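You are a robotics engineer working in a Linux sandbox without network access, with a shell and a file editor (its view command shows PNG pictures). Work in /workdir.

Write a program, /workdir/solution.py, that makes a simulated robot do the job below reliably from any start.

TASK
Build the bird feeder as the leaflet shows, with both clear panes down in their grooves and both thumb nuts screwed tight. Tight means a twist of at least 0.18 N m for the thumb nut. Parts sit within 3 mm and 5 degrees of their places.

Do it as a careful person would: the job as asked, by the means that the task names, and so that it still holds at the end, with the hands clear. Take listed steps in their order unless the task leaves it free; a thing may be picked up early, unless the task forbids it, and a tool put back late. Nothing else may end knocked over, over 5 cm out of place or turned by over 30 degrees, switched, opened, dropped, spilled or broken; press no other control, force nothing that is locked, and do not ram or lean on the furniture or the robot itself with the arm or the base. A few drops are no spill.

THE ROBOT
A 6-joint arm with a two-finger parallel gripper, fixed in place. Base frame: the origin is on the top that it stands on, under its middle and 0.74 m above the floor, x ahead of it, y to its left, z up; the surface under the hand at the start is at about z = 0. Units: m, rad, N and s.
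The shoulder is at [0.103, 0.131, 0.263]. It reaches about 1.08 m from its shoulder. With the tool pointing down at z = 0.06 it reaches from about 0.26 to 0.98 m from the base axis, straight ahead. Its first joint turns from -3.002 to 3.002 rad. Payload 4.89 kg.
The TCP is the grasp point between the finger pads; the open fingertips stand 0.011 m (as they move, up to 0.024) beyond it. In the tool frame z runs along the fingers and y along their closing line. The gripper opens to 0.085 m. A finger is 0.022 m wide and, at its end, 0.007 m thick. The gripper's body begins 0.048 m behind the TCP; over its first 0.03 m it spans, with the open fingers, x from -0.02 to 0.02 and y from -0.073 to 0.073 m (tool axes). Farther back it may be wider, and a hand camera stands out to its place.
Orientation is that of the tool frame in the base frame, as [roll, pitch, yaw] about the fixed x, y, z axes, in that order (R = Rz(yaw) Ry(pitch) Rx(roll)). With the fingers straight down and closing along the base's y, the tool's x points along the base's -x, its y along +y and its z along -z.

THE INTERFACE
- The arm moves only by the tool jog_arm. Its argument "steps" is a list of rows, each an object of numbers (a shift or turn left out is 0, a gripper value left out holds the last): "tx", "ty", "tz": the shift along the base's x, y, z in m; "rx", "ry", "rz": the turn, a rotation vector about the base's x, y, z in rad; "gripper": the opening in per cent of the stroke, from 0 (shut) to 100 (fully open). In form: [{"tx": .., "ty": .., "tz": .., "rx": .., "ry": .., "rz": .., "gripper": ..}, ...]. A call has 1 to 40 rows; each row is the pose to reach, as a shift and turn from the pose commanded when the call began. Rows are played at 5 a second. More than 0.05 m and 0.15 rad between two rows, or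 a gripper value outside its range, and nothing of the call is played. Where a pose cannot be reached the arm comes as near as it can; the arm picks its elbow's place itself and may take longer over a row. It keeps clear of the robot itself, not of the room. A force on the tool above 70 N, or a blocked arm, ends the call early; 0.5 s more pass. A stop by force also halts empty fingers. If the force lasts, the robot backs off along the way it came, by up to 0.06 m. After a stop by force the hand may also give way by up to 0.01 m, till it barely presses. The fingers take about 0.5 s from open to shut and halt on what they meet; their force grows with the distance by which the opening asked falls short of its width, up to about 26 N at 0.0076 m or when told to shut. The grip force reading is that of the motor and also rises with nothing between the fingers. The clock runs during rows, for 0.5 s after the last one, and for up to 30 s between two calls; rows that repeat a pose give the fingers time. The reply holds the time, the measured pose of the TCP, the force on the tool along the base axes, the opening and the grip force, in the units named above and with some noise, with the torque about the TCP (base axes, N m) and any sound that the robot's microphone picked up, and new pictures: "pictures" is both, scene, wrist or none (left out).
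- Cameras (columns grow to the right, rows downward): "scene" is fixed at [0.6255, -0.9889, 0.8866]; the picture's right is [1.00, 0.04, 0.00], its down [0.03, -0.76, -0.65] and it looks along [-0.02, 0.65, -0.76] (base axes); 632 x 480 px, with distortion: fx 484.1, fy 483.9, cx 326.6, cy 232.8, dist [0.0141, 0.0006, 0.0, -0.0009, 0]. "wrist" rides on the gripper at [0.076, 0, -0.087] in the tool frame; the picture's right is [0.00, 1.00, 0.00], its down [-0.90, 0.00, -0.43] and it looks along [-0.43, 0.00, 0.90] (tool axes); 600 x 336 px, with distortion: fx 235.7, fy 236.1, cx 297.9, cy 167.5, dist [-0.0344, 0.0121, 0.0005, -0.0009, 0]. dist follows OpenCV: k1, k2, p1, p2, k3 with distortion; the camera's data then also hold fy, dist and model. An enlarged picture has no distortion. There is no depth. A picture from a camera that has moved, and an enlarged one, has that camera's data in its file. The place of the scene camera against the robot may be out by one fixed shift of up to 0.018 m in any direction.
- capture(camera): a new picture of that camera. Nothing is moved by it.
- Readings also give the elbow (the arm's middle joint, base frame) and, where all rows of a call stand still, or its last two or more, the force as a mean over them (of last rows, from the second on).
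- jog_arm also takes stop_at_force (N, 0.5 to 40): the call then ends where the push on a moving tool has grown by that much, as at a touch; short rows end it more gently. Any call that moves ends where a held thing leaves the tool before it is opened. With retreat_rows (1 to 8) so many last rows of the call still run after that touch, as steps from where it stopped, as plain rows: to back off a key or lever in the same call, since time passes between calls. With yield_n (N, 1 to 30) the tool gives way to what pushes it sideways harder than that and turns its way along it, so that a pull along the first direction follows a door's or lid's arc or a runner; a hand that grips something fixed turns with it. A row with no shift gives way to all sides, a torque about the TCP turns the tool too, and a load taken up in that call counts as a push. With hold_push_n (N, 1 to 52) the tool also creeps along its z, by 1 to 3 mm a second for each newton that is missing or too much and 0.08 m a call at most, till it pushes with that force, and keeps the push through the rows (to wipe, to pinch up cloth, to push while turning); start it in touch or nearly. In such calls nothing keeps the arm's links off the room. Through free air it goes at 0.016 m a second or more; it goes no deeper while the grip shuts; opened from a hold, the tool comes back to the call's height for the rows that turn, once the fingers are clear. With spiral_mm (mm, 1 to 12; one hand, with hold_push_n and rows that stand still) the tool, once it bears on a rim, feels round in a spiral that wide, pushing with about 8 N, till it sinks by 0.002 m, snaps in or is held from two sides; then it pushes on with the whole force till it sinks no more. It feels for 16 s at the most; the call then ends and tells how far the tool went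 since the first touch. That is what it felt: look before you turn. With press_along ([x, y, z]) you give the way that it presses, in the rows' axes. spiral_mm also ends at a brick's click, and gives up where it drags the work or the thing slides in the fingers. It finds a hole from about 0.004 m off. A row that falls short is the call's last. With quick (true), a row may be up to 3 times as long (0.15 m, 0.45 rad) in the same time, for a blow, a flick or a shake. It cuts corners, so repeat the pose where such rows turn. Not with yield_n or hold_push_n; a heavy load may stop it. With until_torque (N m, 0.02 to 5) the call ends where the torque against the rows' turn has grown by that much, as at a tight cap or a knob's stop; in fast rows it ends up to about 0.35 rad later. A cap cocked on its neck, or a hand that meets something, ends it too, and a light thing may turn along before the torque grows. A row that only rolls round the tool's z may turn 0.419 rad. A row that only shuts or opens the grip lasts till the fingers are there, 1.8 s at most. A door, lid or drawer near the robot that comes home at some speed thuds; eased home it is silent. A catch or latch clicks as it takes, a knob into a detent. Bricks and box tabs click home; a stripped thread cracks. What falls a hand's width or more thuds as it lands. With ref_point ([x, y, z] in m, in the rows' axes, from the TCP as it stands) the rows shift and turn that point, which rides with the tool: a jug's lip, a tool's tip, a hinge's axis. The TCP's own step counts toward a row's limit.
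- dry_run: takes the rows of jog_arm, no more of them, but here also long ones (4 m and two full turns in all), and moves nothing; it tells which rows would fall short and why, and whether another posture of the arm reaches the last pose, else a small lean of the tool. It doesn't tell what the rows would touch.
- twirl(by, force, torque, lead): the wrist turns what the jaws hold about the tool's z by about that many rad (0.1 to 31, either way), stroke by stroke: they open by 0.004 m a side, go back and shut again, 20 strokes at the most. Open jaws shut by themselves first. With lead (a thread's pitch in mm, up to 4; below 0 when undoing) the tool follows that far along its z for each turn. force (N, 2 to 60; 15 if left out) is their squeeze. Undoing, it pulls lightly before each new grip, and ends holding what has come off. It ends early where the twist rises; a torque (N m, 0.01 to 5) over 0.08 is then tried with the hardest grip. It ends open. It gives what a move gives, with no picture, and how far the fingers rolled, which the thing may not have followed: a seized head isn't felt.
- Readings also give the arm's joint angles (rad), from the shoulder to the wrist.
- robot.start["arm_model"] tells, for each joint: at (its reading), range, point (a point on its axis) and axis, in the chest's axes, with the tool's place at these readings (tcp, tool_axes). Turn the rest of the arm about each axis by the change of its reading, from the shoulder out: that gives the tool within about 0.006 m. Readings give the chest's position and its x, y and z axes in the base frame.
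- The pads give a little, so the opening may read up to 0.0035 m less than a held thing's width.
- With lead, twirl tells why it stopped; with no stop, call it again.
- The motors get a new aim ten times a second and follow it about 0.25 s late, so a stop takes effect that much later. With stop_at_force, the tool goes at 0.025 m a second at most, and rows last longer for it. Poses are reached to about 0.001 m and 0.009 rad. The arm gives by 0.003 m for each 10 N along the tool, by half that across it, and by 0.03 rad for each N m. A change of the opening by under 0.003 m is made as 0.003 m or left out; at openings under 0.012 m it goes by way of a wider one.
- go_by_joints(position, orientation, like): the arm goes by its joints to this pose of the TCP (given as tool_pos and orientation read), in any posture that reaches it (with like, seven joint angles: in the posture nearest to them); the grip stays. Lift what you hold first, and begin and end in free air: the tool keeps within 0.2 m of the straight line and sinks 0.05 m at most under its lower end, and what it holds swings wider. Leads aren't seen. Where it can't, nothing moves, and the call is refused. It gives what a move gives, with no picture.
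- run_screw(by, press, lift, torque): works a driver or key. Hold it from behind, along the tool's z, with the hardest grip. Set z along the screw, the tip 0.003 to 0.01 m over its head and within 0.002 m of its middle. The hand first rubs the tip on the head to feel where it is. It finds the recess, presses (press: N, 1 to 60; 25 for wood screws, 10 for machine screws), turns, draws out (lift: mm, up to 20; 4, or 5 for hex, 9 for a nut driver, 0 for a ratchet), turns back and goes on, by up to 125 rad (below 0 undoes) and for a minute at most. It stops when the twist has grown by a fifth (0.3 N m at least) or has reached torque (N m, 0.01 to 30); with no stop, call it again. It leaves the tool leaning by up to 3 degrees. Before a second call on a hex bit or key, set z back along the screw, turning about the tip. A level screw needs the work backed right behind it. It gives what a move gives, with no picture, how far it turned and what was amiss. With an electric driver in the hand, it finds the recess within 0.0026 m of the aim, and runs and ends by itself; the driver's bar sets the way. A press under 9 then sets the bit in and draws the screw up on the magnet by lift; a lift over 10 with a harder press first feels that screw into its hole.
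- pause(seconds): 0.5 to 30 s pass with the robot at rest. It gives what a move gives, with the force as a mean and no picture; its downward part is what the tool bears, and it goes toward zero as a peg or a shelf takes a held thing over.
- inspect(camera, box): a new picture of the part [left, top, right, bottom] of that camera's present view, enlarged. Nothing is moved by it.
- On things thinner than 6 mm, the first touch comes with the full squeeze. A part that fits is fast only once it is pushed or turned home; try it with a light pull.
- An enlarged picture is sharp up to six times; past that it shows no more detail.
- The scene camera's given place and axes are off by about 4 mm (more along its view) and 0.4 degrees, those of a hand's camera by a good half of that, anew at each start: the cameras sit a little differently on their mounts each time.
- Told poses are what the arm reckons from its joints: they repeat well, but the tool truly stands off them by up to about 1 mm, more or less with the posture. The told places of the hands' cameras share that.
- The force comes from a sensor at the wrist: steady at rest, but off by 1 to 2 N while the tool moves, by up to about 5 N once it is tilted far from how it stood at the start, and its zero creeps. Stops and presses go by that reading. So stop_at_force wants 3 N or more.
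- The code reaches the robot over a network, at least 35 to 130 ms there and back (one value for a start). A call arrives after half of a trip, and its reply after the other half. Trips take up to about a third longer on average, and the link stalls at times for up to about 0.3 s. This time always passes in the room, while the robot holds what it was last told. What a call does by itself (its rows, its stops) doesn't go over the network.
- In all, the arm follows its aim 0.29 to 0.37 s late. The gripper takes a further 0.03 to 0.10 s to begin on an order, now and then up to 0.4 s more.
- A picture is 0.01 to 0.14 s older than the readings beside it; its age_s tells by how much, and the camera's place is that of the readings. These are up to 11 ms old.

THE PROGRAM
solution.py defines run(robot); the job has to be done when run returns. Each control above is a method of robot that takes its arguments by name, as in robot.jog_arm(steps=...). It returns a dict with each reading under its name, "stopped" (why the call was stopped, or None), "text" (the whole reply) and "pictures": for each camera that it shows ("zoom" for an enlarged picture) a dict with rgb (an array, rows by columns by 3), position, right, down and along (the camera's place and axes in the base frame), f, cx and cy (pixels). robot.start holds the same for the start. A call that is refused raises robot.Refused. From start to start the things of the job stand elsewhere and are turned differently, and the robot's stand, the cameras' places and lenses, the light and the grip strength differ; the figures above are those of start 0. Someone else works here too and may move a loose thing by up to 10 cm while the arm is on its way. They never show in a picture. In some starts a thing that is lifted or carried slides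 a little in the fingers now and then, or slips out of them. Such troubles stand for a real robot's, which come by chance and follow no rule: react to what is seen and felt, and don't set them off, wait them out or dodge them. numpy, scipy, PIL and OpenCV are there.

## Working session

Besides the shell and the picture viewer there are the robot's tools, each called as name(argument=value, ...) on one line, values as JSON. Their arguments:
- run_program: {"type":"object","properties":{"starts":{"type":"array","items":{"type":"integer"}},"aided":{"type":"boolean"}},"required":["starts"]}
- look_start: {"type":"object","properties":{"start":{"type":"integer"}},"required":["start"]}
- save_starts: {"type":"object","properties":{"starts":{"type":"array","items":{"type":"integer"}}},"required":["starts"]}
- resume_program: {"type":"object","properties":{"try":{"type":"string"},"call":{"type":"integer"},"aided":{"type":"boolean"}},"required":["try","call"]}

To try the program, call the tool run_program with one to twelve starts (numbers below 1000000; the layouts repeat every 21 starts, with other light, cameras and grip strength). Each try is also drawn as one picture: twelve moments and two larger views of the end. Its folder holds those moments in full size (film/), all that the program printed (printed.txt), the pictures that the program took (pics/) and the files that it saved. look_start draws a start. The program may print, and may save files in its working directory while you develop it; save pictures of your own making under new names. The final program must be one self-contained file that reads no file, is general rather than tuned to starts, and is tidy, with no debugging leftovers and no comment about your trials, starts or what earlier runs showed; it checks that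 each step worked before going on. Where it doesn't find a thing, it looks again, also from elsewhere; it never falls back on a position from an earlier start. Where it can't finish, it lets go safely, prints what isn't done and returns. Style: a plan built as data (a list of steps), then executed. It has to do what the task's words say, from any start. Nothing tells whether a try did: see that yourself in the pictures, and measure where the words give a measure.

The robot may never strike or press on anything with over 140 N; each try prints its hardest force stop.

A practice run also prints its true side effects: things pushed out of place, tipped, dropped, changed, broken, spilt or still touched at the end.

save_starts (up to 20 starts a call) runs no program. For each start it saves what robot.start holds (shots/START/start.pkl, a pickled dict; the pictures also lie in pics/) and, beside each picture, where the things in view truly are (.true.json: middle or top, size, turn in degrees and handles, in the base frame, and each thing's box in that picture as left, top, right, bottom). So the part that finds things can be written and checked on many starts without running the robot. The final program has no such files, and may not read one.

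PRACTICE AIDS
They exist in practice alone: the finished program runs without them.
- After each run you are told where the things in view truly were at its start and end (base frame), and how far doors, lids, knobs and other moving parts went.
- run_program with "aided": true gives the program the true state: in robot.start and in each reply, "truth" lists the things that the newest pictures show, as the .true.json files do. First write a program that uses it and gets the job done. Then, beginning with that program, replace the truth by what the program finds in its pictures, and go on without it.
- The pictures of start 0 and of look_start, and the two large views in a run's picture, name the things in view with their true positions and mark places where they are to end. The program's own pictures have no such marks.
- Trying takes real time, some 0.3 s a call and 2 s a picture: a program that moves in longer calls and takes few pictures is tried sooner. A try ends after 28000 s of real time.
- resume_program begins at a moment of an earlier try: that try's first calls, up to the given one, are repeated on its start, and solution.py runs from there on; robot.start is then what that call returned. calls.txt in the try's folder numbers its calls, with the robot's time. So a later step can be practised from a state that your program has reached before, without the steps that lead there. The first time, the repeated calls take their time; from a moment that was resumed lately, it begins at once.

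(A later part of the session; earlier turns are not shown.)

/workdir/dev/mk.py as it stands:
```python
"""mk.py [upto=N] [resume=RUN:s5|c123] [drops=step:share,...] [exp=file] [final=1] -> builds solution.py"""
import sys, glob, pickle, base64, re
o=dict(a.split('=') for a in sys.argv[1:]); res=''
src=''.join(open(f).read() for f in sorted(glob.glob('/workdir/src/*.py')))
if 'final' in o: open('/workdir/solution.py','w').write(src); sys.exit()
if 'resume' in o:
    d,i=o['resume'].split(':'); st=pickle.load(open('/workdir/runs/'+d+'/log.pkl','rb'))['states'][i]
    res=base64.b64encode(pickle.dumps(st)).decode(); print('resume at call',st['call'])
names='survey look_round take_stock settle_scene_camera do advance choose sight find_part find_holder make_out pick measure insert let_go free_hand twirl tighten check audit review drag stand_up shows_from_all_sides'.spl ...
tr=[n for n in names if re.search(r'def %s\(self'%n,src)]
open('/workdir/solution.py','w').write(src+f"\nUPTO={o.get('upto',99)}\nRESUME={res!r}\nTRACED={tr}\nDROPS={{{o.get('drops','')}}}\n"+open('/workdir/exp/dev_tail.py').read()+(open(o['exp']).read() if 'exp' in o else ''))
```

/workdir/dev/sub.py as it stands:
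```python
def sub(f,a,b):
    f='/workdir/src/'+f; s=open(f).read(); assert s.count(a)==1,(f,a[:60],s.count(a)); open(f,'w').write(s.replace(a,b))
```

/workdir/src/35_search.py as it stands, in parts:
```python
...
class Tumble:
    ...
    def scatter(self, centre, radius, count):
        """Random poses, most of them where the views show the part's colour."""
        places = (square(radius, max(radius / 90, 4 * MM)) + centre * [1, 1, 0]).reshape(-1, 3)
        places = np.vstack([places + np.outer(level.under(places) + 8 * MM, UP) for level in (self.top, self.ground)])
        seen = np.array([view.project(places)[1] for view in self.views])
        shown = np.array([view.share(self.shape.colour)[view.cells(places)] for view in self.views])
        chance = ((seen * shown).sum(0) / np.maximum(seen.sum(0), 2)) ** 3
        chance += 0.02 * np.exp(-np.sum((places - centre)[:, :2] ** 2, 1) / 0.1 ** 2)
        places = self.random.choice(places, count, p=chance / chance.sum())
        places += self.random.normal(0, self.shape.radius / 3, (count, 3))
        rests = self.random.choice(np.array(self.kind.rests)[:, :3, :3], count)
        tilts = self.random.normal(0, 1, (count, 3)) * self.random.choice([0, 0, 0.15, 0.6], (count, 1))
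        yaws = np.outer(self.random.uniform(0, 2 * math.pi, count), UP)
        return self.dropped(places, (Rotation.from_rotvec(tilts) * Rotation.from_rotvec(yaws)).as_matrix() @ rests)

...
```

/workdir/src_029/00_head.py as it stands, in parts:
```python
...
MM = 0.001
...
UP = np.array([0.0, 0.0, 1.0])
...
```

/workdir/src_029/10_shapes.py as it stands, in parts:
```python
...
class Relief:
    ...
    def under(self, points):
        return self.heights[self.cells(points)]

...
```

```bash
cd /workdir; grep -v -E 'fit\[|pic [0-9]|sure\?' runs/040_start67/trace.txt | cut -c1-190 | head -120
```

```text
STEP 11 pane call 446 t=0
 > advance pane pane c446
 > choose pane pane 
   (cpu 11 s)
 < choose cost 9.5 pinch (0, 0, 38) lean 67 open 85 berth table
   #449 jog_arm n=38  d=[ 3.5  2.  35.7] t=771 at [327.5 -79.  209.7] F=[ 0.4  0.7 -0.7] tq=[-0.06, 0.02, 0.03] gap=85.1 g=0 
   #450 jog_arm n=16  d=[1.3 0.9 0. ] t=775 at [328.8 -77.3 210.4] F=[-0.7  2.4 -0.8] tq=[-0.14, -0.03, 0.27] gap=85.1 g=0 
   #451 jog_arm n=10 stop_a=10 d=[  0.    0.  -43.1] t=778 at [328.8 -77.5 166.8] F=[-0.7  2.2 -0.6] tq=[-0.12, -0.07, 0.25] gap=85.1 g=0 
 > sight pane 
 > pick pane  
   #455 jog_arm n=2  d=[1.1 0.6 1.1] t=780 at [330.  -77.8 167.7] F=[-0.9  2.1 -0.4] tq=[-0.1, -0.08, 0.25] gap=85.1 g=0 
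   #456 jog_arm n=27 stop_a=6 d=[   0.    0. -100.] t=786 at [329.6 -77.6  68. ] F=[-0.6  2.  -0.4] tq=[-0.1, -0.07, 0.24] gap=85.1 g=0 
   #457 jog_arm n=2  d=[0. 0. 0.] t=788 at [329.7 -77.6  68.1] F=[-0.6  2.3 -0.3] tq=[-0.11, -0.04, 0.26] gap=75.9 g=38 
   #459 jog_arm n=38  d=[ -46.8 -217.   -14.7] t=797 at [ 283.3 -294.1   53. ] F=[-0.9  1.1 -0.9] tq=[-0.15, -0.14, -0.01] gap=75.9 g=37 
   #460 jog_arm n=7  d=[ 38.9 -44.6  -8.8] t=799 at [ 322.2 -338.8   44.4] F=[-1.   1.  -0.9] tq=[-0.13, -0.17, 0.01] gap=75.9 g=38 
 > insert  
 > measure  
   #463 jog_arm n=5 stop_a=8 d=[ -0.5   0.4 -17.1] t=801 at [ 320.5 -338.7   27.3] F=[-1.   1.  -0.5] tq=[-0.1, -0.16, 0.01] gap=75.9 g=38 
   #464 jog_arm n=11 stop_a=6 d=[  0.1   0.  -15. ] t=804 at [ 321.7 -338.4   18. ] F=[-0.8  1.5  0.2] tq=[-0.17, -0.14, 0.0] gap=75.9 g=38 STOP stopped in row 9 (touch)
 > let_go pane  
   #465 jog_arm n=2  d=[0. 0. 0.] t=805 at [ 321.3 -338.5   17.9] F=[-0.8  1.3 -0.4] tq=[-0.16, -0.14, -0.02] gap=85.1 g=0 
   #466 jog_arm n=3  d=[ 0.   0.  23.8] t=806 at [ 321.3 -338.3   41.6] F=[-0.6  1.4 -0.8] tq=[-0.2, -0.13, -0.03] gap=85.1 g=0 
 > advance pane pane c466
 > choose pane pane 
 < choose cost 9.4 pinch (0, 0, 38) lean 23 open 85 berth gable stand
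   #469 jog_arm n=6  d=[  0.7  -0.4 168.3] t=810 at [ 321.9 -338.6  210.2] F=[-0.5  0.7 -0.9] tq=[-0.11, -0.12, -0.02] gap=85.1 g=0 
   #470 jog_arm n=36 stop_a=10 d=[   0.1   -0.1 -173.1] t=818 at [ 321.8 -338.6   36.9] F=[-0.8  1.1 -0.2] tq=[-0.13, -0.13, -0.01] gap=85.1 g=0 
 > sight pane 
 > pick pane  
   #474 jog_arm n=2  d=[ 0.3  0.3 -0.6] t=820 at [ 322.6 -338.7   36.2] F=[-0.7  0.8 -0.2] tq=[-0.1, -0.13, -0.01] gap=85.1 g=0 
   #475 jog_arm n=6 stop_a=6 d=[  0.    0.  -18.9] t=822 at [ 322.5 -338.8   17.1] F=[-0.4  1.3 -0.2] tq=[-0.16, -0.08, -0.04] gap=85.1 g=0 
   #476 jog_arm n=2  d=[0. 0. 0.] t=824 at [ 322.5 -338.4   17.8] F=[-1.   1.1  2.6] tq=[-0.08, -0.2, -0.03] gap=75.9 g=38 
   #478 jog_arm n=35  d=[  5.5 261.5  97.5] t=833 at [327.8 -77.3 114.5] F=[-0.7  1.2 -1.1] tq=[-0.07, -0.06, 0.16] gap=75.9 g=38 
 > insert  
 > measure  
   #482 jog_arm n=5 stop_a=8 d=[ -0.1   0.2 -17.1] t=836 at [328.  -77.3  97.5] F=[-1.2  1.5 -0.9] tq=[-0.08, -0.09, 0.23] gap=75.9 g=37 
   #483 jog_arm n=19 stop_a=6 d=[ -0.    0.1 -31.5] t=840 at [328.1 -77.2  68. ] F=[-1.5  2.4 -0.2] tq=[-0.23, -0.06, 0.33] gap=75.9 g=38 STOP stopped in row 19 (touch)
 > let_go pane  
   #484 jog_arm n=2  d=[0. 0. 0.] t=842 at [328.1 -77.2  67.9] F=[-1.1  2.2 -0.9] tq=[-0.14, -0.05, 0.27] gap=85.1 g=0 
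   #485 jog_arm n=10  d=[  0.   0. 100.] t=844 at [327.3 -76.8 168.1] F=[-0.8  1.9 -0.8] tq=[-0.11, -0.05, 0.21] gap=85.1 g=0 
 > advance pane pane c485
 > choose pane pane 
   (cpu 9 s)
 < choose cost 9.6 pinch (0, 0, 38) lean 67 open 85 berth table
   #488 jog_arm n=3  d=[ 0.3 -0.3 41.9] t=856 at [328.7 -77.1 210.3] F=[-0.8  2.1 -1.2] tq=[-0.17, 0.0, 0.25] gap=85.1 g=0 
   #489 jog_arm n=10 stop_a=10 d=[ -0.2  -0.1 -43.3] t=858 at [328.3 -77.2 166.4] F=[-0.9  1.7 -0.5] tq=[-0.08, -0.1, 0.23] gap=85.1 g=0 
 > sight pane 
 < sight gone pane
 > find_part pane 
   #493 jog_arm n=13  d=[-77.4 -16.1  64.2] t=862 at [250.8 -93.6 230.6] F=[-0.1  0.1 -1.2] tq=[0.0, -0.06, -0.02] gap=85.1 g=0 
   #497 jog_arm n=17  d=[ 77.  -58.8   0.1] t=867 at [ 327.7 -152.5  230.2] F=[-0.1  0.7 -0.6] tq=[-0.09, -0.06, -0.03] gap=85.1 g=0 
   #501 jog_arm n=24  d=[ 29.9  68.8 -20.8] t=873 at [357.5 -83.3 210.2] F=[-0.3 -0.3 -0.8] tq=[0.04, -0.09, -0.02] gap=85.1 g=0 
   #502 jog_arm n=14  d=[ 8.8 38.3 20.8] t=877 at [366.1 -44.9 231.2] F=[ 0.   0.2 -1.1] tq=[-0.02, -0.04, -0.01] gap=85.1 g=0 
 > make_out pane    
 < make_out m=0.57 c=0.36 n=1174 [ 348.9 -110.8   71.4] [-38.09, -85.22, -40.66]
   (cpu 36 s)
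   #507 jog_arm n=26  d=[-106.1  -50.    50.9] t=914 at [259.9 -95.6 281.8] F=[ 0.   0.1 -0.9] tq=[0.0, -0.04, -0.01] gap=85.1 g=0 
   #511 jog_arm n=24  d=[ 89.  -11.8 -53.7] t=920 at [ 349.3 -107.5  228.1] F=[-0.5  0.  -1.1] tq=[0.0, -0.1, -0.02] gap=85.1 g=0 
   #512 jog_arm n=11  d=[35.8 -0.4 53.7] t=923 at [ 384.9 -107.3  282.1] F=[ 0.1 -0.1 -1.1] tq=[0.02, -0.03, -0.02] gap=85.1 g=0 
   #516 jog_arm n=17  d=[-40.   88.3  -0. ] t=928 at [344.6 -19.6 282.1] F=[ 0.3 -0.1 -0.6] tq=[0.01, 0.0, -0.02] gap=85.1 g=0 
 > make_out pane    
 < make_out m=0.56 c=0.26 n=1248 [286.5 -60.   72.9] [99.65, -34.88, 88.57]
   (cpu 30 s)
   #520 jog_arm n=12  d=[132.7 -52.1 -71.8] t=961 at [477.6 -71.2 210.2] F=[ 0.  -0.2 -1.2] tq=[0.05, 0.0, -0.03] gap=85.1 g=0 
   #521 jog_arm n=10 stop_a=10 d=[  0.   -0.  -40.3] t=964 at [477.7 -71.4 169.7] F=[ 0.3 -0.1 -1.5] tq=[0.03, 0.06, 0.0] gap=85.1 g=0 
   #524 dry would fall short: row 19, 20, 21, 22, 23, 24, 25, 26, 27, 28, 29, 30, 31, 32, 33, 34, 35 (row 19: the arm would meet the robot's body; short by 0.007 m and 0.087 rad; another pos
   #526 jog_arm n=24  d=[-181.3 -180.4   40.3] t=970 at [ 296.9 -251.5  210.6] F=[-0.3  0.  -0.7] tq=[-0.01, -0.1, -0.01] gap=85.1 g=0 
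   #527 jog_arm n=10  d=[-103.3   58.2   -0.1] t=973 at [ 193.5 -193.8  209.8] F=[ 0.9 -1.3 -0.4] tq=[0.17, 0.05, 0.11] gap=85.1 g=0 
   #528 jog_arm n=10 stop_a=10 d=[ -0.    0.  -40.2] t=976 at [ 193.2 -193.7  169.5] F=[ 0.5 -1.6 -0.1] tq=[0.18, 0.02, 0.1] gap=85.1 g=0 
   #531 dry would fall short: row 3, 4, 5, 6, 7, 8, 9, 10, 11, 12, 13, 14, 15, 16, 17, 18, 19, 20, 21 (row 3: the arm would meet the robot's body; short by 0.003 m and 0.017 rad; another pos
   #532 dry would fall short: row 4, 5, 6, 10, 11, 12, 13, 14, 15, 16, 17, 18, 19, 20, 21 (row 4: the arm would meet the robot's body; short by 0.007 m and 0.035 rad; another posture of the 
   #533 dry would fall short: row 3, 4, 5, 6, 7, 8, 9, 10, 11, 12, 13, 14, 15, 16, 17, 18, 19, 20, 21 (row 3: the arm would meet the robot's body; short by 0.004 m and 0.035 rad; another pos
   #535 jog_arm n=23  d=[ 92.8 265.5 160.3] t=983 at [285.8  72.3 330.2] F=[-1.5  1.  -0.8] tq=[-0.15, -0.24, 0.05] gap=85.1 g=0 
   #536 jog_arm n=34 stop_a=10 d=[   0.    -0.  -160.3] t=990 at [285.9  71.8 169.6] F=[-1.4  0.9 -0.4] tq=[-0.12, -0.21, 0.06] gap=85.1 g=0 
 > make_out pane    
 < make_out m=0.53 c=0.82 n=225 [ 89.9  16.3 360.4] [79.78, -76.0, -40.1]
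   (cpu 57 s)
   #541 jog_arm n=23  d=[ -77.4 -119.8  329.5] t=1027 at [208.3 -47.8 499.1] F=[ 0.1  0.2 -1.5] tq=[0.01, 0.04, -0.01] gap=85.1 g=0 
   #545 jog_arm n=14  d=[-62.1 187.7   0. ] t=1031 at [146.3 139.1 499.1] F=[-1.1  1.2 -1.3] tq=[-0.19, -0.12, 0.06] gap=85.1 g=0 
   #548 dry would fall short: row 23, 24, 25, 26, 27, 28 (row 23: the arm would meet the robot's body; short by 0.016 m and 0.052 rad; no clear posture reaches the last pose from here)
   #549 dry would fall short: row 24, 25, 26, 27, 28 (row 24: the arm would meet the robot's body; short by 0.037 m and 0.087 rad; no clear posture reaches the last pose from here)
   #550 dry would fall short: row 13, 14, 15, 23, 24, 25, 26, 27, 28 (row 13: the arm would meet the robot's body; short by 0.037 m and 0.087 rad; no clear posture reaches the last pose from
   #551 dry would fall short: row 23, 24, 25, 26, 27, 28 (row 23: the arm would meet the robot's body; short by 0.016 m and 0.052 rad; no clear posture reaches the last pose from here)
   #552 dry would fall short: row 23, 24, 25, 26, 27, 28 (row 23: the arm would meet the robot's body; short by 0.016 m and 0.052 rad; no clear posture reaches the last pose from here)
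   #553 dry would fall short: row 23, 24, 25 (row 23: the arm would meet the robot's body; short by 0.016 m and 0.052 rad; no clear posture reaches the last pose from here; it does with the 
   #554 dry would fall short: row 23, 24, 25 (row 23: the arm would meet the robot's body; short by 0.011 m and 0.017 rad; no clear posture reaches the last pose from here; it does with the 
   #555 dry would fall short: row 12, 13, 14, 15, 23, 24, 25 (row 12: the arm would meet the robot's body; short by 0.038 m and 0.087 rad; no clear posture reaches the last pose from here; i
   #556 dry would fall short: row 23, 24, 25 (row 23: the arm would meet the robot's body; short by 0.016 m and 0.052 rad; no clear posture reaches the last pose from here; it does with the 
   #557 dry would fall short: row 23, 24, 25 (row 23: the arm would meet the robot's body; short by 0.016 m and 0.052 rad; no clear posture reaches the last pose from here; it does with the 
   #558 dry would fall short: row 23, 24, 25, 26, 27, 28, 29, 30, 31, 32 (row 23: the arm would meet the robot's body; short by 0.006 m and 0.017 rad; no clear posture reaches the last pose 
   #559 dry would fall short: row 24, 25, 26, 27, 28, 29, 30, 31, 32 (row 24: the arm would meet the robot's body; short by 0.004 m and 0.017 rad; no clear posture reaches the last pose from
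   #560 dry would fall short: row 15, 16, 17, 18, 19, 20, 21, 22, 23, 24, 25, 26, 27, 28, 29, 30, 31, 32 (row 15: the arm would meet the robot's body; short by 0.028 m and 0.07 rad; no clear
   #561 dry would fall short: row 23, 24, 25, 26, 27, 28, 29, 30, 31, 32 (row 23: the arm would meet the robot's body; short by 0.005 m and 0.017 rad; no clear posture reaches the last pose 
   #562 dry would fall short: row 23, 24, 25, 26, 27, 28, 29, 30, 31, 32 (row 23: the arm would meet the robot's body; short by 0.004 m and 0.017 rad; no clear posture reaches the last pose 
   #563 dry would fall short: row 23, 24, 25, 26, 27, 28 (row 23: the arm would meet the robot's body; short by 0.02 m and 0.052 rad; no clear posture reaches the last pose from here)
   #564 dry would fall short: row 24, 25, 26, 27, 28 (row 24: the arm would meet the robot's body; short by 0.044 m and 0.07 rad; no clear posture reaches the last pose from here)
   #565 dry would fall short: row 13, 14, 15, 16, 17, 18, 19, 20, 21, 22, 23, 24, 25, 26, 27, 28 (row 13: the arm would meet the robot's body; short by 0.029 m and 0.07 rad; no clear posture
   #566 dry would fall short: row 23, 24, 25, 26, 27, 28 (row 23: the arm would meet the robot's body; short by 0.02 m and 0.052 rad; no clear posture reaches the last pose from here)
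   #567 dry would fall short: row 23, 24, 25, 26, 27, 28 (row 23: the arm would meet the robot's body; short by 0.02 m and 0.052 rad; no clear posture reaches the last pose from here)
   #568 dry would fall short: row 23, 24, 25 (row 23: the arm would meet the robot's body; short by 0.024 m and 0.052 rad; no clear posture reaches the last pose from here; it does with the 
   #569 dry would fall short: row 23, 24, 25 (row 23: the arm would meet the robot's body; short by 0.013 m and 0.017 rad; no clear posture reaches the last pose from here; it does with the 
   #570 dry would fall short: row 11, 12, 13, 14, 15, 16, 17, 23, 24, 25 (row 11: the arm would meet the robot's body; short by 0.025 m and 0.07 rad; no clear posture reaches the last pose f
   #571 dry would fall short: row 23, 24, 25 (row 23: the arm would meet the robot's body; short by 0.024 m and 0.052 rad; no clear posture reaches the last pose from here; it does with the 
   #572 dry would fall short: row 23, 24, 25 (row 23: the arm would meet the robot's body; short by 0.024 m and 0.052 rad; no clear posture reaches the last pose from here; it does with the 
 > make_out pane    
 < make_out m=0.28 c=0.77 n=612 [ 50.6  35.  341.7] [-35.98, 103.96, -83.6]
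   (cpu 22 s)
   #574 jog_arm n=38  d=[ 527.  -409.6 -199.3] t=1067 at [ 673.6 -269.8  299.9] F=[-0.6  0.8 -0.9] tq=[-0.12, -0.1, -0.03] gap=85.1 g=0 
   #575 jog_arm n=13  d=[ -65.9 -341.2    0. ] t=1070 at [ 607.3 -610.8  299.4] F=[-0.3  0.9 -1.1] tq=[-0.11, -0.08, -0.02] gap=85.1 g=0 
   #578 jog_arm n=11  d=[189.8 162.7   0.1] t=1074 at [ 797.3 -448.1  299.7] F=[-0.6 -0.2 -0.8] tq=[0.04, -0.12, -0.02] gap=85.1 g=0 
   #581 jog_arm n=18  d=[-438.2   19.4    0. ] t=1078 at [ 358.8 -429.   300. ] F=[-0.1 -0.1 -1. ] tq=[0.02, -0.05, -0.02] gap=85.1 g=0 
   #584 jog_arm n=17  d=[-109.6  235.3    0. ] t=1083 at [ 249.4 -193.7  300. ] F=[-0.3  0.1 -1.3] tq=[0.0, -0.09, -0.01] gap=85.1 g=0 
   #587 jog_arm n=24  d=[130.2  71.7   0. ] t=1089 at [ 379.3 -121.9  299.8] F=[-0.3  0.3 -0.9] tq=[-0.03, -0.09, -0.02] gap=85.1 g=0 
   #588 jog_arm n=19  d=[ 74.7 104.1   0. ] t=1094 at [454.3 -18.3 300.1] F=[-0.9  0.1 -0.8] tq=[0.0, -0.17, -0.01] gap=85.1 g=0 
 > make_out pane    
 < make_out m=0.72 c=0.47 n=2160 [ 342.8 -114.2   71.4] [-41.92, -82.03, -36.24]
 < found [ 342.8 -114.2   71.4] [-41.92, -82.03, -36.24] 
   (cpu 74 s)
   #592 jog_arm n=22  d=[-126.3  -59.5  -90. ] t=1129 at [328.6 -76.8 210.3] F=[-1.4  1.9 -0.8] tq=[-0.12, -0.07, 0.27] gap=85.1 g=0 
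   #593 jog_arm n=10 stop_a=10 d=[ -0.1  -0.1 -43.2] t=1132 at [328.6 -77.  166.4] F=[-1.4  1.7 -0.8] tq=[-0.13, -0.07, 0.28] gap=85.1 g=0 
```

```bash
cd /workdir; python3 - <<'E'
exec(open('/workdir/dev/sub.py').read())
sub('35_search.py','''        places = np.vstack([places + np.outer(level.under(places) + 8 * MM, UP) for level in (self.top, self.ground)])
''','''        places = np.vstack([places + np.outer(level.under(places) + 8 * MM, UP) for level in (self.top, self.ground)])
        places = places[places[:, 2] < 0.2]
''')
E
python3 dev/mk.py; cp -r src src_041
```

```text
(no output)
```

run_program(starts=[76,77,78,79,80,81,82,84,85,86,93,97], aided=true)

```text
start 76: the program ran to its end; ended at 106 s after 70 calls; force stops 2, the hardest at 73 N; side effects: none; picture: runs/041_start76/film.png
truly, at the start (base frame, m): feeder floor middle [0.542, -0.256, 0.085], turned -39.0 degrees; gable middle [0.303, -0.126, 0.061], turned -133.0 degrees; hopper pane middle [0.242, -0.191, 0.044], turned -43.0 degrees; perch middle [0.408, -0.431, 0.02], turned -54.0 degrees; suet peg middle [0.514, -0.559, 0.045], turned -81.0 degrees; suet roll middle [0.693, -0.631, 0.023], turned -159.0 degrees; water dish middle [0.233, -0.305, 0.017], turned -30.0 degrees; sealing washer middle [0.809, -0.363, 0.005], turned 12.0 degrees; gable middle [0.341, -0.084, 0.061], turned -133.0 degrees; hopper pane middle [0.27, -0.162, 0.044], turned -43.0 degrees; perch middle [0.444, -0.405, 0.02], turned -54.0 degrees; suet peg middle [0.562, -0.551, 0.045], turned -81.0 degrees; suet roll middle [0.843, -0.703, 0.023], turned -164.0 degrees; water dish middle [0.361, 0.072, 0.017], turned -38.0 degrees; sealing washer middle [0.628, -0.494, 0.005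], turned -54.0 degrees; seed wedge middle [0.316, -0.326, 0.013], turned 38.0 degrees
truly, at the end (base frame, m): feeder floor middle [0.542, -0.256, 0.085], turned -39.0 degrees; gable middle [0.303, -0.126, 0.061], turned -133.0 degrees; hopper pane middle [0.242, -0.191, 0.044], turned -43.0 degrees; perch middle [0.408, -0.431, 0.02], turned -54.0 degrees; suet peg middle [0.514, -0.559, 0.045], turned -81.0 degrees; suet roll middle [0.693, -0.631, 0.023], turned -159.0 degrees; water dish middle [0.233, -0.305, 0.017], turned -30.0 degrees; sealing washer middle [0.809, -0.363, 0.005], turned 12.0 degrees; gable middle [0.341, -0.084, 0.061], turned -133.0 degrees; hopper pane middle [0.27, -0.162, 0.044], turned -43.0 degrees; perch middle [0.444, -0.405, 0.02], turned -54.0 degrees; suet peg middle [0.562, -0.551, 0.045], turned -81.0 degrees; suet roll middle [0.843, -0.703, 0.023], turned -164.0 degrees; water dish middle [0.361, 0.072, 0.017], turned -38.0 degrees; sealing washer middle [0.628, -0.494, 0.005], turned -54.0 degrees; seed wedge middle [0.316, -0.326, 0.013], turned 38.0 degrees
Trouble with the seed wedge: the arm stopped: stopped in row 14: the force on the tool passed its limit at 72 N (the readings are from after the stop); the commanded pose is now the measured one
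Trouble with the seed wedge: the arm stopped: it fell short of its aim
Trouble with the seed wedge: the arm stopped: it fell short of its aim
Trouble with the seed wedge: the arm stopped: it fell short of its aim
Trouble with the seed wedge: the arm stopped: it fell short of its aim
Trouble with the seed wedge: the arm stopped: it fell short of its aim
Trouble with the seed wedge: the arm stopped: it fell short of its aim
Trouble with the seed wedge: the arm stopped: it fell short of its aim
Trouble with the seed wedge: the arm stopped: it fell short of its aim
Trouble with the seed wedge: the arm stopped: it fell short of its aim
Trouble with the seed wedge: the arm stopped: it fell short of its aim
Trouble with the seed wedge: the arm stopped: it fell short of its aim
Trouble with the seed wedge: the arm stopped: it fell short of its aim
Trouble with the seed wedge: the arm stopped: it fell short of its aim
Trouble with the seed wedge: the arm stopped: it fell short of its aim
Stopped: the seed wedge can't be put in its place
FAILED Trouble('the arm stopped: it fell short of its aim')

start 77: the program ran to its end; ended at 1071 s after 462 calls; force stops 0; side effects: none; picture: runs/041_start77/film.png
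truly, at the start (base frame, m): feeder floor middle [0.443, -0.357, 0.085], turned -46.0 degrees; gable middle [0.282, -0.15, 0.061], turned -131.0 degrees; hopper pane middle [0.224, -0.217, 0.044], turned -41.0 degrees; perch middle [0.339, -0.515, 0.02], turned -44.0 degrees; suet peg middle [0.424, -0.61, 0.045], turned -39.0 degrees; suet roll middle [0.649, -0.687, 0.023], turned -12.0 degrees; water dish middle [0.16, -0.262, 0.017], turned -109.0 degrees; sealing washer middle [0.613, -0.63, 0.005], turned -134.0 degrees; gable middle [0.319, -0.107, 0.061], turned -131.0 degrees; hopper pane middle [0.25, -0.187, 0.044], turned -41.0 degrees; perch middle [0.37, -0.483, 0.02], turned -44.0 degrees; suet peg middle [0.454, -0.572, 0.045], turned -39.0 degrees; suet roll middle [0.676, -0.805, 0.023], turned -73.0 degrees; water dish middle [0.326, -0.006, 0.017], turned -123.0 degrees; sealing washer middle [0.483, -0.64, 0.005], turned -40.0 degrees; seed wedge middle [0.244, -0.398, 0.013], turned -52.0 degrees
truly, at the end (base frame, m): feeder floor middle [0.443, -0.354, 0.085], turned -47.0 degrees; gable middle [0.491, -0.405, 0.073], turned 133.0 degrees; hopper pane middle [0.416, -0.379, 0.068], turned -47.0 degrees; perch middle [0.381, -0.413, 0.036], turned -47.0 degrees; suet peg middle [0.322, -0.292, 0.046], turned -35.0 degrees; suet roll middle [0.563, -0.416, 0.041], turned -2.0 degrees; water dish middle [0.498, -0.478, 0.023], turned -89.0 degrees; sealing washer middle [0.394, -0.303, 0.152], turned -138.0 degrees; gable middle [0.395, -0.303, 0.073], turned -46.0 degrees; perch middle [0.504, -0.296, 0.036], turned -47.0 degrees; suet peg middle [0.563, -0.416, 0.046], turned -21.0 degrees; suet roll middle [0.322, -0.292, 0.041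], turned 54.0 degrees; water dish middle [0.388, -0.23, 0.023], turned -179.0 degrees; sealing washer middle [0.491, -0.405, 0.152], turned -30.0 degrees; seed wedge middle [0.443, -0.353, 0.031], turned -47.0 degrees; feeder roof middle [0.443, -0.354, 0.119], turned 134.0 degrees
left [] t=1071

start 78: the program ran to its end; ended at 1168 s after 499 calls; force stops 0; side effects: none; picture: runs/041_start78/film.png
truly, at the start (base frame, m): feeder floor middle [0.525, -0.285, 0.085], turned -41.0 degrees; gable middle [0.34, -0.099, 0.061], turned -139.0 degrees; hopper pane middle [0.273, -0.157, 0.044], turned -49.0 degrees; perch middle [0.403, -0.441, 0.02], turned -47.0 degrees; suet peg middle [0.497, -0.564, 0.045], turned -17.0 degrees; suet roll middle [0.68, -0.601, 0.023], turned 47.0 degrees; water dish middle [0.406, 0.029, 0.017], turned -91.0 degrees; sealing washer middle [0.551, -0.649, 0.005], turned -155.0 degrees; gable middle [0.383, -0.061, 0.061], turned -139.0 degrees; hopper pane middle [0.303, -0.131, 0.044], turned -49.0 degrees; perch middle [0.435, -0.411, 0.02], turned -47.0 degrees; suet peg middle [0.511, -0.518, 0.045], turned -17.0 degrees; suet roll middle [0.622, -0.52, 0.023], turned 3.0 degrees; water dish middle [0.201, -0.247, 0.017], turned -8.0 degrees; sealing washer middle [0.738, -0.679, 0.005], turned -18.0 degrees; seed wedge middle [0.297, -0.31, 0.013], turned -81.0 degrees
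truly, at the end (base frame, m): feeder floor middle [0.523, -0.284, 0.085], turned -41.0 degrees; gable middle [0.575, -0.33, 0.073], turned 139.0 degrees; hopper pane middle [0.5, -0.312, 0.068], turned -41.0 degrees; perch middle [0.467, -0.348, 0.036], turned -41.0 degrees; suet peg middle [0.397, -0.233, 0.046], turned -15.0 degrees; suet roll middle [0.397, -0.233, 0.041], turned 60.0 degrees; water dish middle [0.456, -0.166, 0.023], turned -146.0 degrees; sealing washer middle [0.576, -0.33, 0.152], turned -130.0 degrees; gable middle [0.47, -0.238, 0.073], turned -42.0 degrees; perch middle [0.579, -0.22, 0.036], turned -41.0 degrees; suet peg middle [0.649, -0.334, 0.046], turned -1.0 degrees; suet roll middle [0.648, -0.334, 0.041], turned 16.0 degrees; water dish middle [0.589, -0.402, 0.023], turned 11.0 degrees; sealing washer middle [0.471, -0.238, 0.152], turned 142.0 degrees; seed wedge middle [0.524, -0.284, 0.031], turned -41.0 degrees; feeder roof middle [0.522, -0.284, 0.119], turned -41.0 degrees
Trouble with the suet roll: the suet roll left the fingers
left [] t=1168

start 79: the program ran to its end; ended at 1108 s after 491 calls; force stops 0; side effects: none; picture: runs/041_start79/film.png
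truly, at the start (base frame, m): feeder floor middle [0.558, -0.323, 0.085], turned -46.0 degrees; gable middle [0.412, -0.115, 0.061], turned -152.0 degrees; hopper pane middle [0.334, -0.157, 0.044], turned -62.0 degrees; perch middle [0.415, -0.478, 0.02], turned -44.0 degrees; suet peg middle [0.509, -0.551, 0.045], turned -50.0 degrees; suet roll middle [0.67, -0.714, 0.023], turned 29.0 degrees; water dish middle [0.184, -0.187, 0.017], turned -175.0 degrees; sealing washer middle [0.928, -0.597, 0.005], turned 59.0 degrees; gable middle [0.463, -0.088, 0.061], turned -152.0 degrees; hopper pane middle [0.369, -0.138, 0.044], turned -62.0 degrees; perch middle [0.445, -0.446, 0.02], turned -44.0 degrees; suet peg middle [0.546, -0.52, 0.045], turned -50.0 degrees; suet roll middle [0.631, -0.6, 0.023], turned -178.0 degrees; water dish middle [0.254, -0.052, 0.017], turned -73.0 degrees; sealing washer middle [0.677, -0.252, 0.005], turned -41.0 degrees; seed wedge middle [0.326, -0.327, 0.013], turned 167.0 degrees
truly, at the end (base frame, m): feeder floor middle [0.557, -0.322, 0.085], turned -46.0 degrees; gable middle [0.509, -0.272, 0.073], turned -46.0 degrees; hopper pane middle [0.531, -0.348, 0.068], turned -46.0 degrees; perch middle [0.496, -0.38, 0.036], turned -46.0 degrees; suet peg middle [0.436, -0.26, 0.046], turned -32.0 degrees; suet roll middle [0.436, -0.261, 0.041], turned 39.0 degrees; water dish middle [0.613, -0.446, 0.023], turned 154.0 degrees; sealing washer middle [0.508, -0.271, 0.152], turned 44.0 degrees; gable middle [0.605, -0.373, 0.073], turned 134.0 degrees; perch middle [0.619, -0.263, 0.036], turned -46.0 degrees; suet peg middle [0.679, -0.383, 0.046], turned -45.0 degrees; suet roll middle [0.678, -0.383, 0.041], turned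 -175.0 degrees; water dish middle [0.502, -0.198, 0.023], turned -101.0 degrees; sealing washer middle [0.605, -0.372, 0.152], turned 15.0 degrees; seed wedge middle [0.557, -0.322, 0.031], turned 134.0 degrees; feeder roof middle [0.557, -0.322, 0.119], turned 134.0 degrees
left [] t=1108

start 80: the program ran to its end; ended at 1142 s after 495 calls; force stops 0; side effects: none; picture: runs/041_start80/film.png
truly, at the start (base frame, m): feeder floor middle [0.254, 0.544, 0.085], turned 44.0 degrees; gable middle [0.055, 0.329, 0.061], turned -67.0 degrees; hopper pane middle [0.089, 0.247, 0.044], turned 23.0 degrees; perch middle [0.431, 0.423, 0.02], turned 37.0 degrees; suet peg middle [0.562, 0.539, 0.045], turned 76.0 degrees; suet roll middle [0.661, 0.645, 0.023], turned 150.0 degrees; water dish middle [0.258, 0.229, 0.017], turned -93.0 degrees; sealing washer middle [0.64, 0.717, 0.005], turned 91.0 degrees; gable middle [0.033, 0.381, 0.061], turned -67.0 degrees; hopper pane middle [0.074, 0.284, 0.044], turned 23.0 degrees; perch middle [0.404, 0.458, 0.02], turned 37.0 degrees; suet peg middle [0.515, 0.551, 0.045], turned 76.0 degrees; suet roll middle [0.503, 0.674, 0.023], turned 107.0 degrees; water dish middle [0.198, 0.149, 0.017], turned 18.0 degrees; sealing washer middle [0.467, 0.618, 0.005], turned 110.0 degrees; seed wedge middle [0.363, 0.321, 0.013], turned -36.0 degrees
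truly, at the end (base frame, m): feeder floor middle [0.254, 0.542, 0.085], turned 44.0 degrees; gable middle [0.204, 0.493, 0.073], turned 44.0 degrees; perch middle [0.314, 0.482, 0.036], turned 44.0 degrees; suet peg middle [0.194, 0.42, 0.046], turned 100.0 degrees; suet roll middle [0.195, 0.421, 0.041], turned 171.0 degrees; water dish middle [0.378, 0.599, 0.023], turned -72.0 degrees; sealing washer middle [0.204, 0.493, 0.152], turned -126.0 degrees; gable middle [0.304, 0.591, 0.073], turned -136.0 degrees; perch middle [0.195, 0.603, 0.036], turned 44.0 degrees; suet peg middle [0.314, 0.663, 0.046], turned 97.0 degrees; suet roll middle [0.314, 0.664, 0.041], turned 118.0 degrees; water dish middle [0.131, 0.484, 0.023], turned 109.0 degrees; sealing washer middle [0.304, 0.591, 0.152], turned 123.0 degrees; feeder roof middle [0.255, 0.542, 0.119], turned 44.0 degrees; thumb nut middle [0.304, 0.591, 0.165], turned 145.0 degrees; thumb nut middle [0.204, 0.493, 0.165], turned 78.0 degrees
left [] t=1142

start 81: the program ran to its end; ended at 1168 s after 488 calls; force stops 0; side effects: none; picture: runs/041_start81/film.png
truly, at the start (base frame, m): feeder floor middle [0.474, -0.375, 0.085], turned -45.0 degrees; gable middle [0.303, -0.159, 0.061], turned -135.0 degrees; hopper pane middle [0.241, -0.222, 0.044], turned -45.0 degrees; perch middle [0.319, -0.501, 0.02], turned -69.0 degrees; suet peg middle [0.41, -0.618, 0.045], turned -33.0 degrees; suet roll middle [0.571, -0.709, 0.023], turned -117.0 degrees; water dish middle [0.13, -0.332, 0.017], turned -22.0 degrees; sealing washer middle [0.645, -0.752, 0.005], turned -168.0 degrees; gable middle [0.343, -0.118, 0.061], turned -135.0 degrees; hopper pane middle [0.269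, -0.193, 0.044], turned -45.0 degrees; perch middle [0.36, -0.485, 0.02], turned -69.0 degrees; suet peg middle [0.436, -0.578, 0.045], turned -33.0 degrees; suet roll middle [0.807, -0.736, 0.023], turned 26.0 degrees; water dish middle [0.257, -0.021, 0.017], turned -129.0 degrees; sealing washer middle [0.646, -0.818, 0.005], turned -167.0 degrees; seed wedge middle [0.246, -0.414, 0.013], turned 52.0 degrees
truly, at the end (base frame, m): feeder floor middle [0.473, -0.374, 0.085], turned -45.0 degrees; gable middle [0.523, -0.424, 0.073], turned 134.0 degrees; perch middle [0.413, -0.434, 0.036], turned -45.0 degrees; suet peg middle [0.351, -0.315, 0.046], turned -15.0 degrees; suet roll middle [0.595, -0.434, 0.041], turned -98.0 degrees; water dish middle [0.531, -0.497, 0.023], turned 20.0 degrees; sealing washer middle [0.523, -0.424, 0.152], turned -171.0 degrees; gable middle [0.424, -0.325, 0.073], turned -45.0 degrees; perch middle [0.534, -0.315, 0.036], turned -45.0 degrees; suet peg middle [0.596, -0.434, 0.046], turned -8.0 degrees; suet roll middle [0.351, -0.315, 0.041], turned 71.0 degrees; water dish middle [0.415, -0.252, 0.023], turned -59.0 degrees; sealing washer middle [0.424, -0.324, 0.152], turned -15.0 degrees; feeder roof middle [0.473, -0.375, 0.119], turned -45.0 degrees; thumb nut middle [0.424, -0.325, 0.165], turned 32.0 degrees; thumb nut middle [0.522, -0.424, 0.165], turned 6.0 degrees
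left [] t=1168

start 82: the program ran to its end; ended at 1177 s after 512 calls; force stops 0; side effects: none; picture: runs/041_start82/film.png
truly, at the start (base frame, m): feeder floor middle [0.551, -0.315, 0.085], turned -44.0 degrees; gable middle [0.332, -0.142, 0.061], turned -124.0 degrees; hopper pane middle [0.283, -0.216, 0.044], turned -34.0 degrees; perch middle [0.389, -0.469, 0.02], turned -20.0 degrees; suet peg middle [0.505, -0.567, 0.045], turned -82.0 degrees; suet roll middle [0.609, -0.68, 0.023], turned -55.0 degrees; water dish middle [0.194, -0.273, 0.017], turned -48.0 degrees; sealing washer middle [0.48, -0.645, 0.005], turned -120.0 degrees; gable middle [0.364, -0.095, 0.061], turned -124.0 degrees; hopper pane middle [0.305, -0.182, 0.044], turned -34.0 degrees; perch middle [0.404, -0.427, 0.02], turned -20.0 degrees; suet peg middle [0.552, -0.561, 0.045], turned -82.0 degrees; suet roll middle [0.786, -0.76, 0.023], turned -45.0 degrees; water dish middle [0.432, -0.007, 0.017], turned 50.0 degrees; sealing washer middle [0.675, -0.655, 0.005], turned -93.0 degrees; seed wedge middle [0.258, -0.375, 0.013], turned -59.0 degrees
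truly, at the end (base frame, m): feeder floor middle [0.55, -0.314, 0.085], turned -44.0 degrees; gable middle [0.6, -0.362, 0.073], turned 136.0 degrees; hopper pane middle [0.526, -0.34, 0.068], turned -44.0 degrees; perch middle [0.491, -0.375, 0.036], turned -44.0 degrees; suet peg middle [0.426, -0.258, 0.046], turned -76.0 degrees; suet roll middle [0.673, -0.37, 0.041], turned -41.0 degrees; water dish middle [0.489, -0.193, 0.023], turned 4.0 degrees; sealing washer middle [0.6, -0.362, 0.152], turned -92.0 degrees; gable middle [0.499, -0.266, 0.073], turned -43.0 degrees; perch middle [0.609, -0.253, 0.036], turned -44.0 degrees; suet peg middle [0.673, -0.37, 0.046], turned -70.0 degrees; suet roll middle [0.428, -0.258, 0.041], turned 0.0 degrees; water dish middle [0.611, -0.434, 0.023], turned 22.0 degrees; sealing washer middle [0.499, -0.266, 0.152], turned -75.0 degrees; feeder roof middle [0.55, -0.314, 0.119], turned -44.0 degrees; thumb nut middle [0.499, -0.265, 0.165], turned -101.0 degrees
left [] t=1177

start 84: the program ran to its end; ended at 1149 s after 485 calls; force stops 0; side effects: none; picture: runs/041_start84/film.png
truly, at the start (base frame, m): feeder floor middle [0.557, -0.267, 0.085], turned -54.0 degrees; gable middle [0.384, 0.002, 0.061], turned -115.0 degrees; hopper pane middle [0.347, -0.079, 0.044], turned -25.0 degrees; perch middle [0.462, -0.499, 0.02], turned -38.0 degrees; suet peg middle [0.632, -0.506, 0.045], turned -65.0 degrees; suet roll middle [0.598, -0.653, 0.023], turned 9.0 degrees; water dish middle [0.291, -0.147, 0.017], turned -50.0 degrees; sealing washer middle [0.356, -0.333, 0.005], turned 8.0 degrees; gable middle [0.408, 0.053, 0.061], turned -115.0 degrees; hopper pane middle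 [0.364, -0.043, 0.044], turned -25.0 degrees; perch middle [0.49, -0.465, 0.02], turned -38.0 degrees; suet peg middle [0.676, -0.485, 0.045], turned -65.0 degrees; suet roll middle [0.664, -0.606, 0.023], turned 123.0 degrees; water dish middle [0.198, -0.281, 0.017], turned 56.0 degrees; sealing washer middle [0.48, -0.596, 0.005], turned -84.0 degrees; seed wedge middle [0.281, -0.256, 0.013], turned -50.0 degrees
truly, at the end (base frame, m): feeder floor middle [0.556, -0.266, 0.085], turned -54.0 degrees; gable middle [0.597, -0.322, 0.073], turned 126.0 degrees; perch middle [0.488, -0.316, 0.036], turned -54.0 degrees; suet peg middle [0.444, -0.189, 0.046], turned -52.0 degrees; suet roll middle [0.445, -0.19, 0.041], turned 26.0 degrees; water dish middle [0.595, -0.395, 0.023], turned -61.0 degrees; sealing washer middle [0.598, -0.322, 0.152], turned 32.0 degrees; gable middle [0.515, -0.21, 0.073], turned -54.0 degrees; hopper pane middle [0.528, -0.288, 0.068], turned -54.0 degrees; perch middle [0.624, -0.216, 0.036], turned -54.0 degrees; suet peg middle [0.668, -0.342, 0.046], turned -61.0 degrees; suet roll middle [0.668, -0.342, 0.041], turned 136.0 degrees; water dish middle [0.516, -0.136, 0.023], turned 109.0 degrees; sealing washer middle [0.515, -0.21, 0.152], turned -52.0 degrees; feeder roof middle [0.556, -0.267, 0.119], turned 126.0 degrees; thumb nut middle [0.514, -0.209, 0.165], turned -95.0 degrees
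left [] t=1149

start 85: the program ran to its end; ended at 1239 s after 541 calls; force stops 0; side effects: none; picture: runs/041_start85/film.png
truly, at the start (base frame, m): feeder floor middle [0.556, -0.264, 0.085], turned -46.0 degrees; gable middle [0.381, -0.084, 0.061], turned -158.0 degrees; hopper pane middle [0.299, -0.118, 0.044], turned -68.0 degrees; perch middle [0.429, -0.451, 0.02], turned -34.0 degrees; suet peg middle [0.634, -0.572, 0.045], turned -14.0 degrees; suet roll middle [0.763, -0.684, 0.023], turned -32.0 degrees; water dish middle [0.235, -0.182, 0.017], turned -32.0 degrees; sealing washer middle [0.641, -0.698, 0.005], turned -20.0 degrees; gable middle [0.434, -0.063, 0.061], turned -158.0 degrees; hopper pane middle [0.336, -0.103, 0.044], turned -68.0 degrees; perch middle [0.454, -0.415, 0.02], turned -34.0 degrees; suet peg middle [0.645, -0.526, 0.045], turned -14.0 degrees; suet roll middle [0.514, -0.547, 0.023], turned -48.0 degrees; water dish middle [0.178, -0.249, 0.017], turned -83.0 degrees; sealing washer middle [0.313, -0.411, 0.005], turned 94.0 degrees; seed wedge middle [0.28, -0.331, 0.013], turned -75.0 degrees
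truly, at the end (base frame, m): feeder floor middle [0.556, -0.263, 0.085], turned -46.0 degrees; gable middle [0.507, -0.213, 0.073], turned -46.0 degrees; hopper pane middle [0.53, -0.289, 0.068], turned -46.0 degrees; perch middle [0.495, -0.322, 0.036], turned -46.0 degrees; suet peg middle [0.435, -0.201, 0.046], turned 1.0 degrees; suet roll middle [0.435, -0.202, 0.041], turned 63.0 degrees; water dish middle [0.611, -0.387, 0.023], turned -67.0 degrees; sealing washer middle [0.508, -0.212, 0.152], turned -3.0 degrees; gable middle [0.604, -0.314, 0.073], turned 134.0 degrees; perch middle [0.617, -0.204, 0.036], turned -46.0 degrees; suet peg middle [0.677, -0.324, 0.046], turned -11.0 degrees; suet roll middle [0.677, -0.325, 0.041], turned -29.0 degrees; water dish middle [0.5, -0.139, 0.023], turned -47.0 degrees; sealing washer middle [0.604, -0.313, 0.152], turned 123.0 degrees; seed wedge middle [0.555, -0.264, 0.031], turned -46.0 degrees; feeder roof middle [0.557, -0.263, 0.119], turned -46.0 degrees
Trouble with the suet roll: the suet roll left the fingers
left [] t=1239

start 86: the program ran to its end; ended at 1245 s after 579 calls; force stops 0; side effects: none; picture: runs/041_start86/film.png
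truly, at the start (base frame, m): feeder floor middle [0.536, -0.296, 0.085], turned -42.0 degrees; gable middle [0.315, -0.086, 0.061], turned -104.0 degrees; hopper pane middle [0.293, -0.172, 0.044], turned -14.0 degrees; perch middle [0.393, -0.437, 0.02], turned -54.0 degrees; suet peg middle [0.494, -0.539, 0.045], turned -54.0 degrees; suet roll middle [0.663, -0.505, 0.023], turned -41.0 degrees; water dish middle [0.276, -0.404, 0.017], turned 43.0 degrees; sealing washer middle [0.658, -0.591, 0.005], turned -106.0 degrees; gable middle [0.329, -0.031, 0.061], turned -104.0 degrees; hopper pane middle [0.303, -0.133, 0.044], turned -14.0 degrees; perch middle [0.429, -0.411, 0.02], turned -54.0 degrees; suet peg middle [0.533, -0.51, 0.045], turned -54.0 degrees; suet roll middle [0.606, -0.675, 0.023], turned 12.0 degrees; water dish middle [0.188, -0.196, 0.017], turned 109.0 degrees; sealing washer middle [0.731, -0.25, 0.005], turned 178.0 degrees; seed wedge middle [0.296, -0.332, 0.013], turned -51.0 degrees
truly, at the end (base frame, m): feeder floor middle [0.534, -0.294, 0.085], turned -42.0 degrees; gable middle [0.587, -0.341, 0.073], turned 138.0 degrees; perch middle [0.478, -0.358, 0.036], turned -42.0 degrees; suet peg middle [0.409, -0.243, 0.046], turned -37.0 degrees; suet roll middle [0.659, -0.346, 0.041], turned -27.0 degrees; water dish middle [0.6, -0.413, 0.023], turned 83.0 degrees; sealing washer middle [0.482, -0.247, 0.152], turned -89.0 degrees; gable middle [0.483, -0.248, 0.073], turned -42.0 degrees; perch middle [0.592, -0.231, 0.036], turned -42.0 degrees; suet peg middle [0.66, -0.346, 0.046], turned -34.0 degrees; suet roll middle [0.409, -0.243, 0.041], turned 22.0 degrees; water dish middle [0.469, -0.176, 0.023], turned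 167.0 degrees; sealing washer middle [0.586, -0.341, 0.152], turned 173.0 degrees; feeder roof middle [0.534, -0.295, 0.119], turned 138.0 degrees; thumb nut middle [0.482, -0.248, 0.165], turned 29.0 degrees; thumb nut middle [0.587, -0.341, 0.165], turned 165.0 degrees
Trouble with the suet peg: the suet peg left the fingers
left [] t=1245

start 93: the program ran to its end; ended at 1392 s after 656 calls; force stops 0; side effects: none; picture: runs/041_start93/film.png
truly, at the start (base frame, m): feeder floor middle [0.573, -0.311, 0.085], turned -39.0 degrees; gable middle [0.35, -0.056, 0.061], turned -106.0 degrees; hopper pane middle [0.325, -0.141, 0.044], turned -16.0 degrees; perch middle [0.453, -0.478, 0.02], turned -46.0 degrees; suet peg middle [0.535, -0.564, 0.045], turned -46.0 degrees; suet roll middle [0.713, -0.772, 0.023], turned -162.0 degrees; water dish middle [0.276, -0.368, 0.017], turned 85.0 degrees; sealing washer middle [0.373, -0.481, 0.005], turned 149.0 degrees; gable middle [0.366, -0.002, 0.061], turned -106.0 degrees; hopper pane middle [0.336, -0.103, 0.044], turned -16.0 degrees; perch middle [0.484, -0.448, 0.02], turned -46.0 degrees; suet peg middle [0.57, -0.53, 0.045], turned -46.0 degrees; suet roll middle [0.86, -0.668, 0.023], turned -106.0 degrees; water dish middle [0.243, -0.209, 0.017], turned 40.0 degrees; sealing washer middle [0.726, -0.452, 0.005], turned -127.0 degrees; seed wedge middle [0.379, -0.352, 0.013], turned -57.0 degrees
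truly, at the end (base frame, m): feeder floor middle [0.573, -0.309, 0.085], turned -40.0 degrees; gable middle [0.627, -0.354, 0.073], turned 140.0 degrees; perch middle [0.519, -0.375, 0.036], turned -40.0 degrees; suet peg middle [0.445, -0.262, 0.046], turned -39.0 degrees; suet roll middle [0.446, -0.262, 0.041], turned -148.0 degrees; water dish middle [0.642, -0.426, 0.023], turned 113.0 degrees; sealing washer middle [0.52, -0.265, 0.152], turned -180.0 degrees; gable middle [0.519, -0.265, 0.073], turned -40.0 degrees; perch middle [0.627, -0.244, 0.036], turned -40.0 degrees; suet peg middle [0.7, -0.356, 0.046], turned -41.0 degrees; suet roll middle [0.7, -0.356, 0.041], turned -153.0 degrees; water dish middle [0.503, -0.193, 0.023], turned 53.0 degrees; sealing washer middle [0.627, -0.354, 0.152], turned -129.0 degrees; feeder roof middle [0.573, -0.31, 0.119], turned -40.0 degrees; thumb nut middle [0.626, -0.354, 0.165], turned 144.0 degrees; thumb nut middle [0.519, -0.264, 0.165], turned -27.0 degrees
Trouble with the suet roll: the suet roll doesn't go into its place
left [] t=1392

start 97: the program ran to its end; ended at 1686 s after 792 calls; force stops 0; side effects: none; picture: runs/041_start97/film.png
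truly, at the start (base frame, m): feeder floor middle [0.542, -0.256, 0.085], turned -39.0 degrees; gable middle [0.303, -0.126, 0.061], turned -133.0 degrees; hopper pane middle [0.242, -0.191, 0.044], turned -43.0 degrees; perch middle [0.408, -0.431, 0.02], turned -54.0 degrees; suet peg middle [0.514, -0.559, 0.045], turned -81.0 degrees; suet roll middle [0.693, -0.631, 0.023], turned -159.0 degrees; water dish middle [0.233, -0.305, 0.017], turned -30.0 degrees; sealing washer middle [0.809, -0.363, 0.005], turned 12.0 degrees; gable middle [0.341, -0.084, 0.061], turned -133.0 degrees; hopper pane middle [0.27, -0.162, 0.044], turned -43.0 degrees; perch middle [0.444, -0.405, 0.02], turned -54.0 degrees; suet peg middle [0.562, -0.551, 0.045], turned -81.0 degrees; suet roll middle [0.843, -0.703, 0.023], turned -164.0 degrees; water dish middle [0.361, 0.072, 0.017], turned -38.0 degrees; sealing washer middle [0.628, -0.494, 0.005], turned -54.0 degrees; seed wedge middle [0.316, -0.326, 0.013], turned 38.0 degrees
truly, at the end (base frame, m): feeder floor middle [0.526, -0.225, 0.085], turned -46.0 degrees; gable middle [0.477, -0.176, 0.073], turned -46.0 degrees; perch middle [0.465, -0.285, 0.036], turned -46.0 degrees; suet peg middle [0.404, -0.165, 0.046], turned -81.0 degrees; suet roll middle [0.646, -0.286, 0.041], turned -158.0 degrees; water dish middle [0.583, -0.349, 0.023], turned 6.0 degrees; sealing washer middle [0.477, -0.175, 0.152], turned 7.0 degrees; gable middle [0.574, -0.275, 0.073], turned 134.0 degrees; perch middle [0.586, -0.166, 0.036], turned -45.0 degrees; suet peg middle [0.647, -0.285, 0.046], turned -66.0 degrees; suet roll middle [0.404, -0.165, 0.041], turned -176.0 degrees; water dish middle [0.467, -0.102, 0.023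], turned -73.0 degrees; sealing washer middle [0.574, -0.276, 0.152], turned -16.0 degrees; feeder roof middle [0.526, -0.226, 0.119], turned 134.0 degrees; thumb nut middle [0.477, -0.175, 0.165], turned 152.0 degrees; thumb nut middle [0.575, -0.275, 0.165], turned -32.0 degrees
Trouble with the suet roll: the suet roll left the fingers
Trouble with the suet roll: the suet roll sits askew in the fingers
Trouble with the washer: the washer sits askew in the fingers
Trouble with the washer: the washer sits askew in the fingers
Trouble with the washer: no grip reaches the washer
left [] t=1686
```

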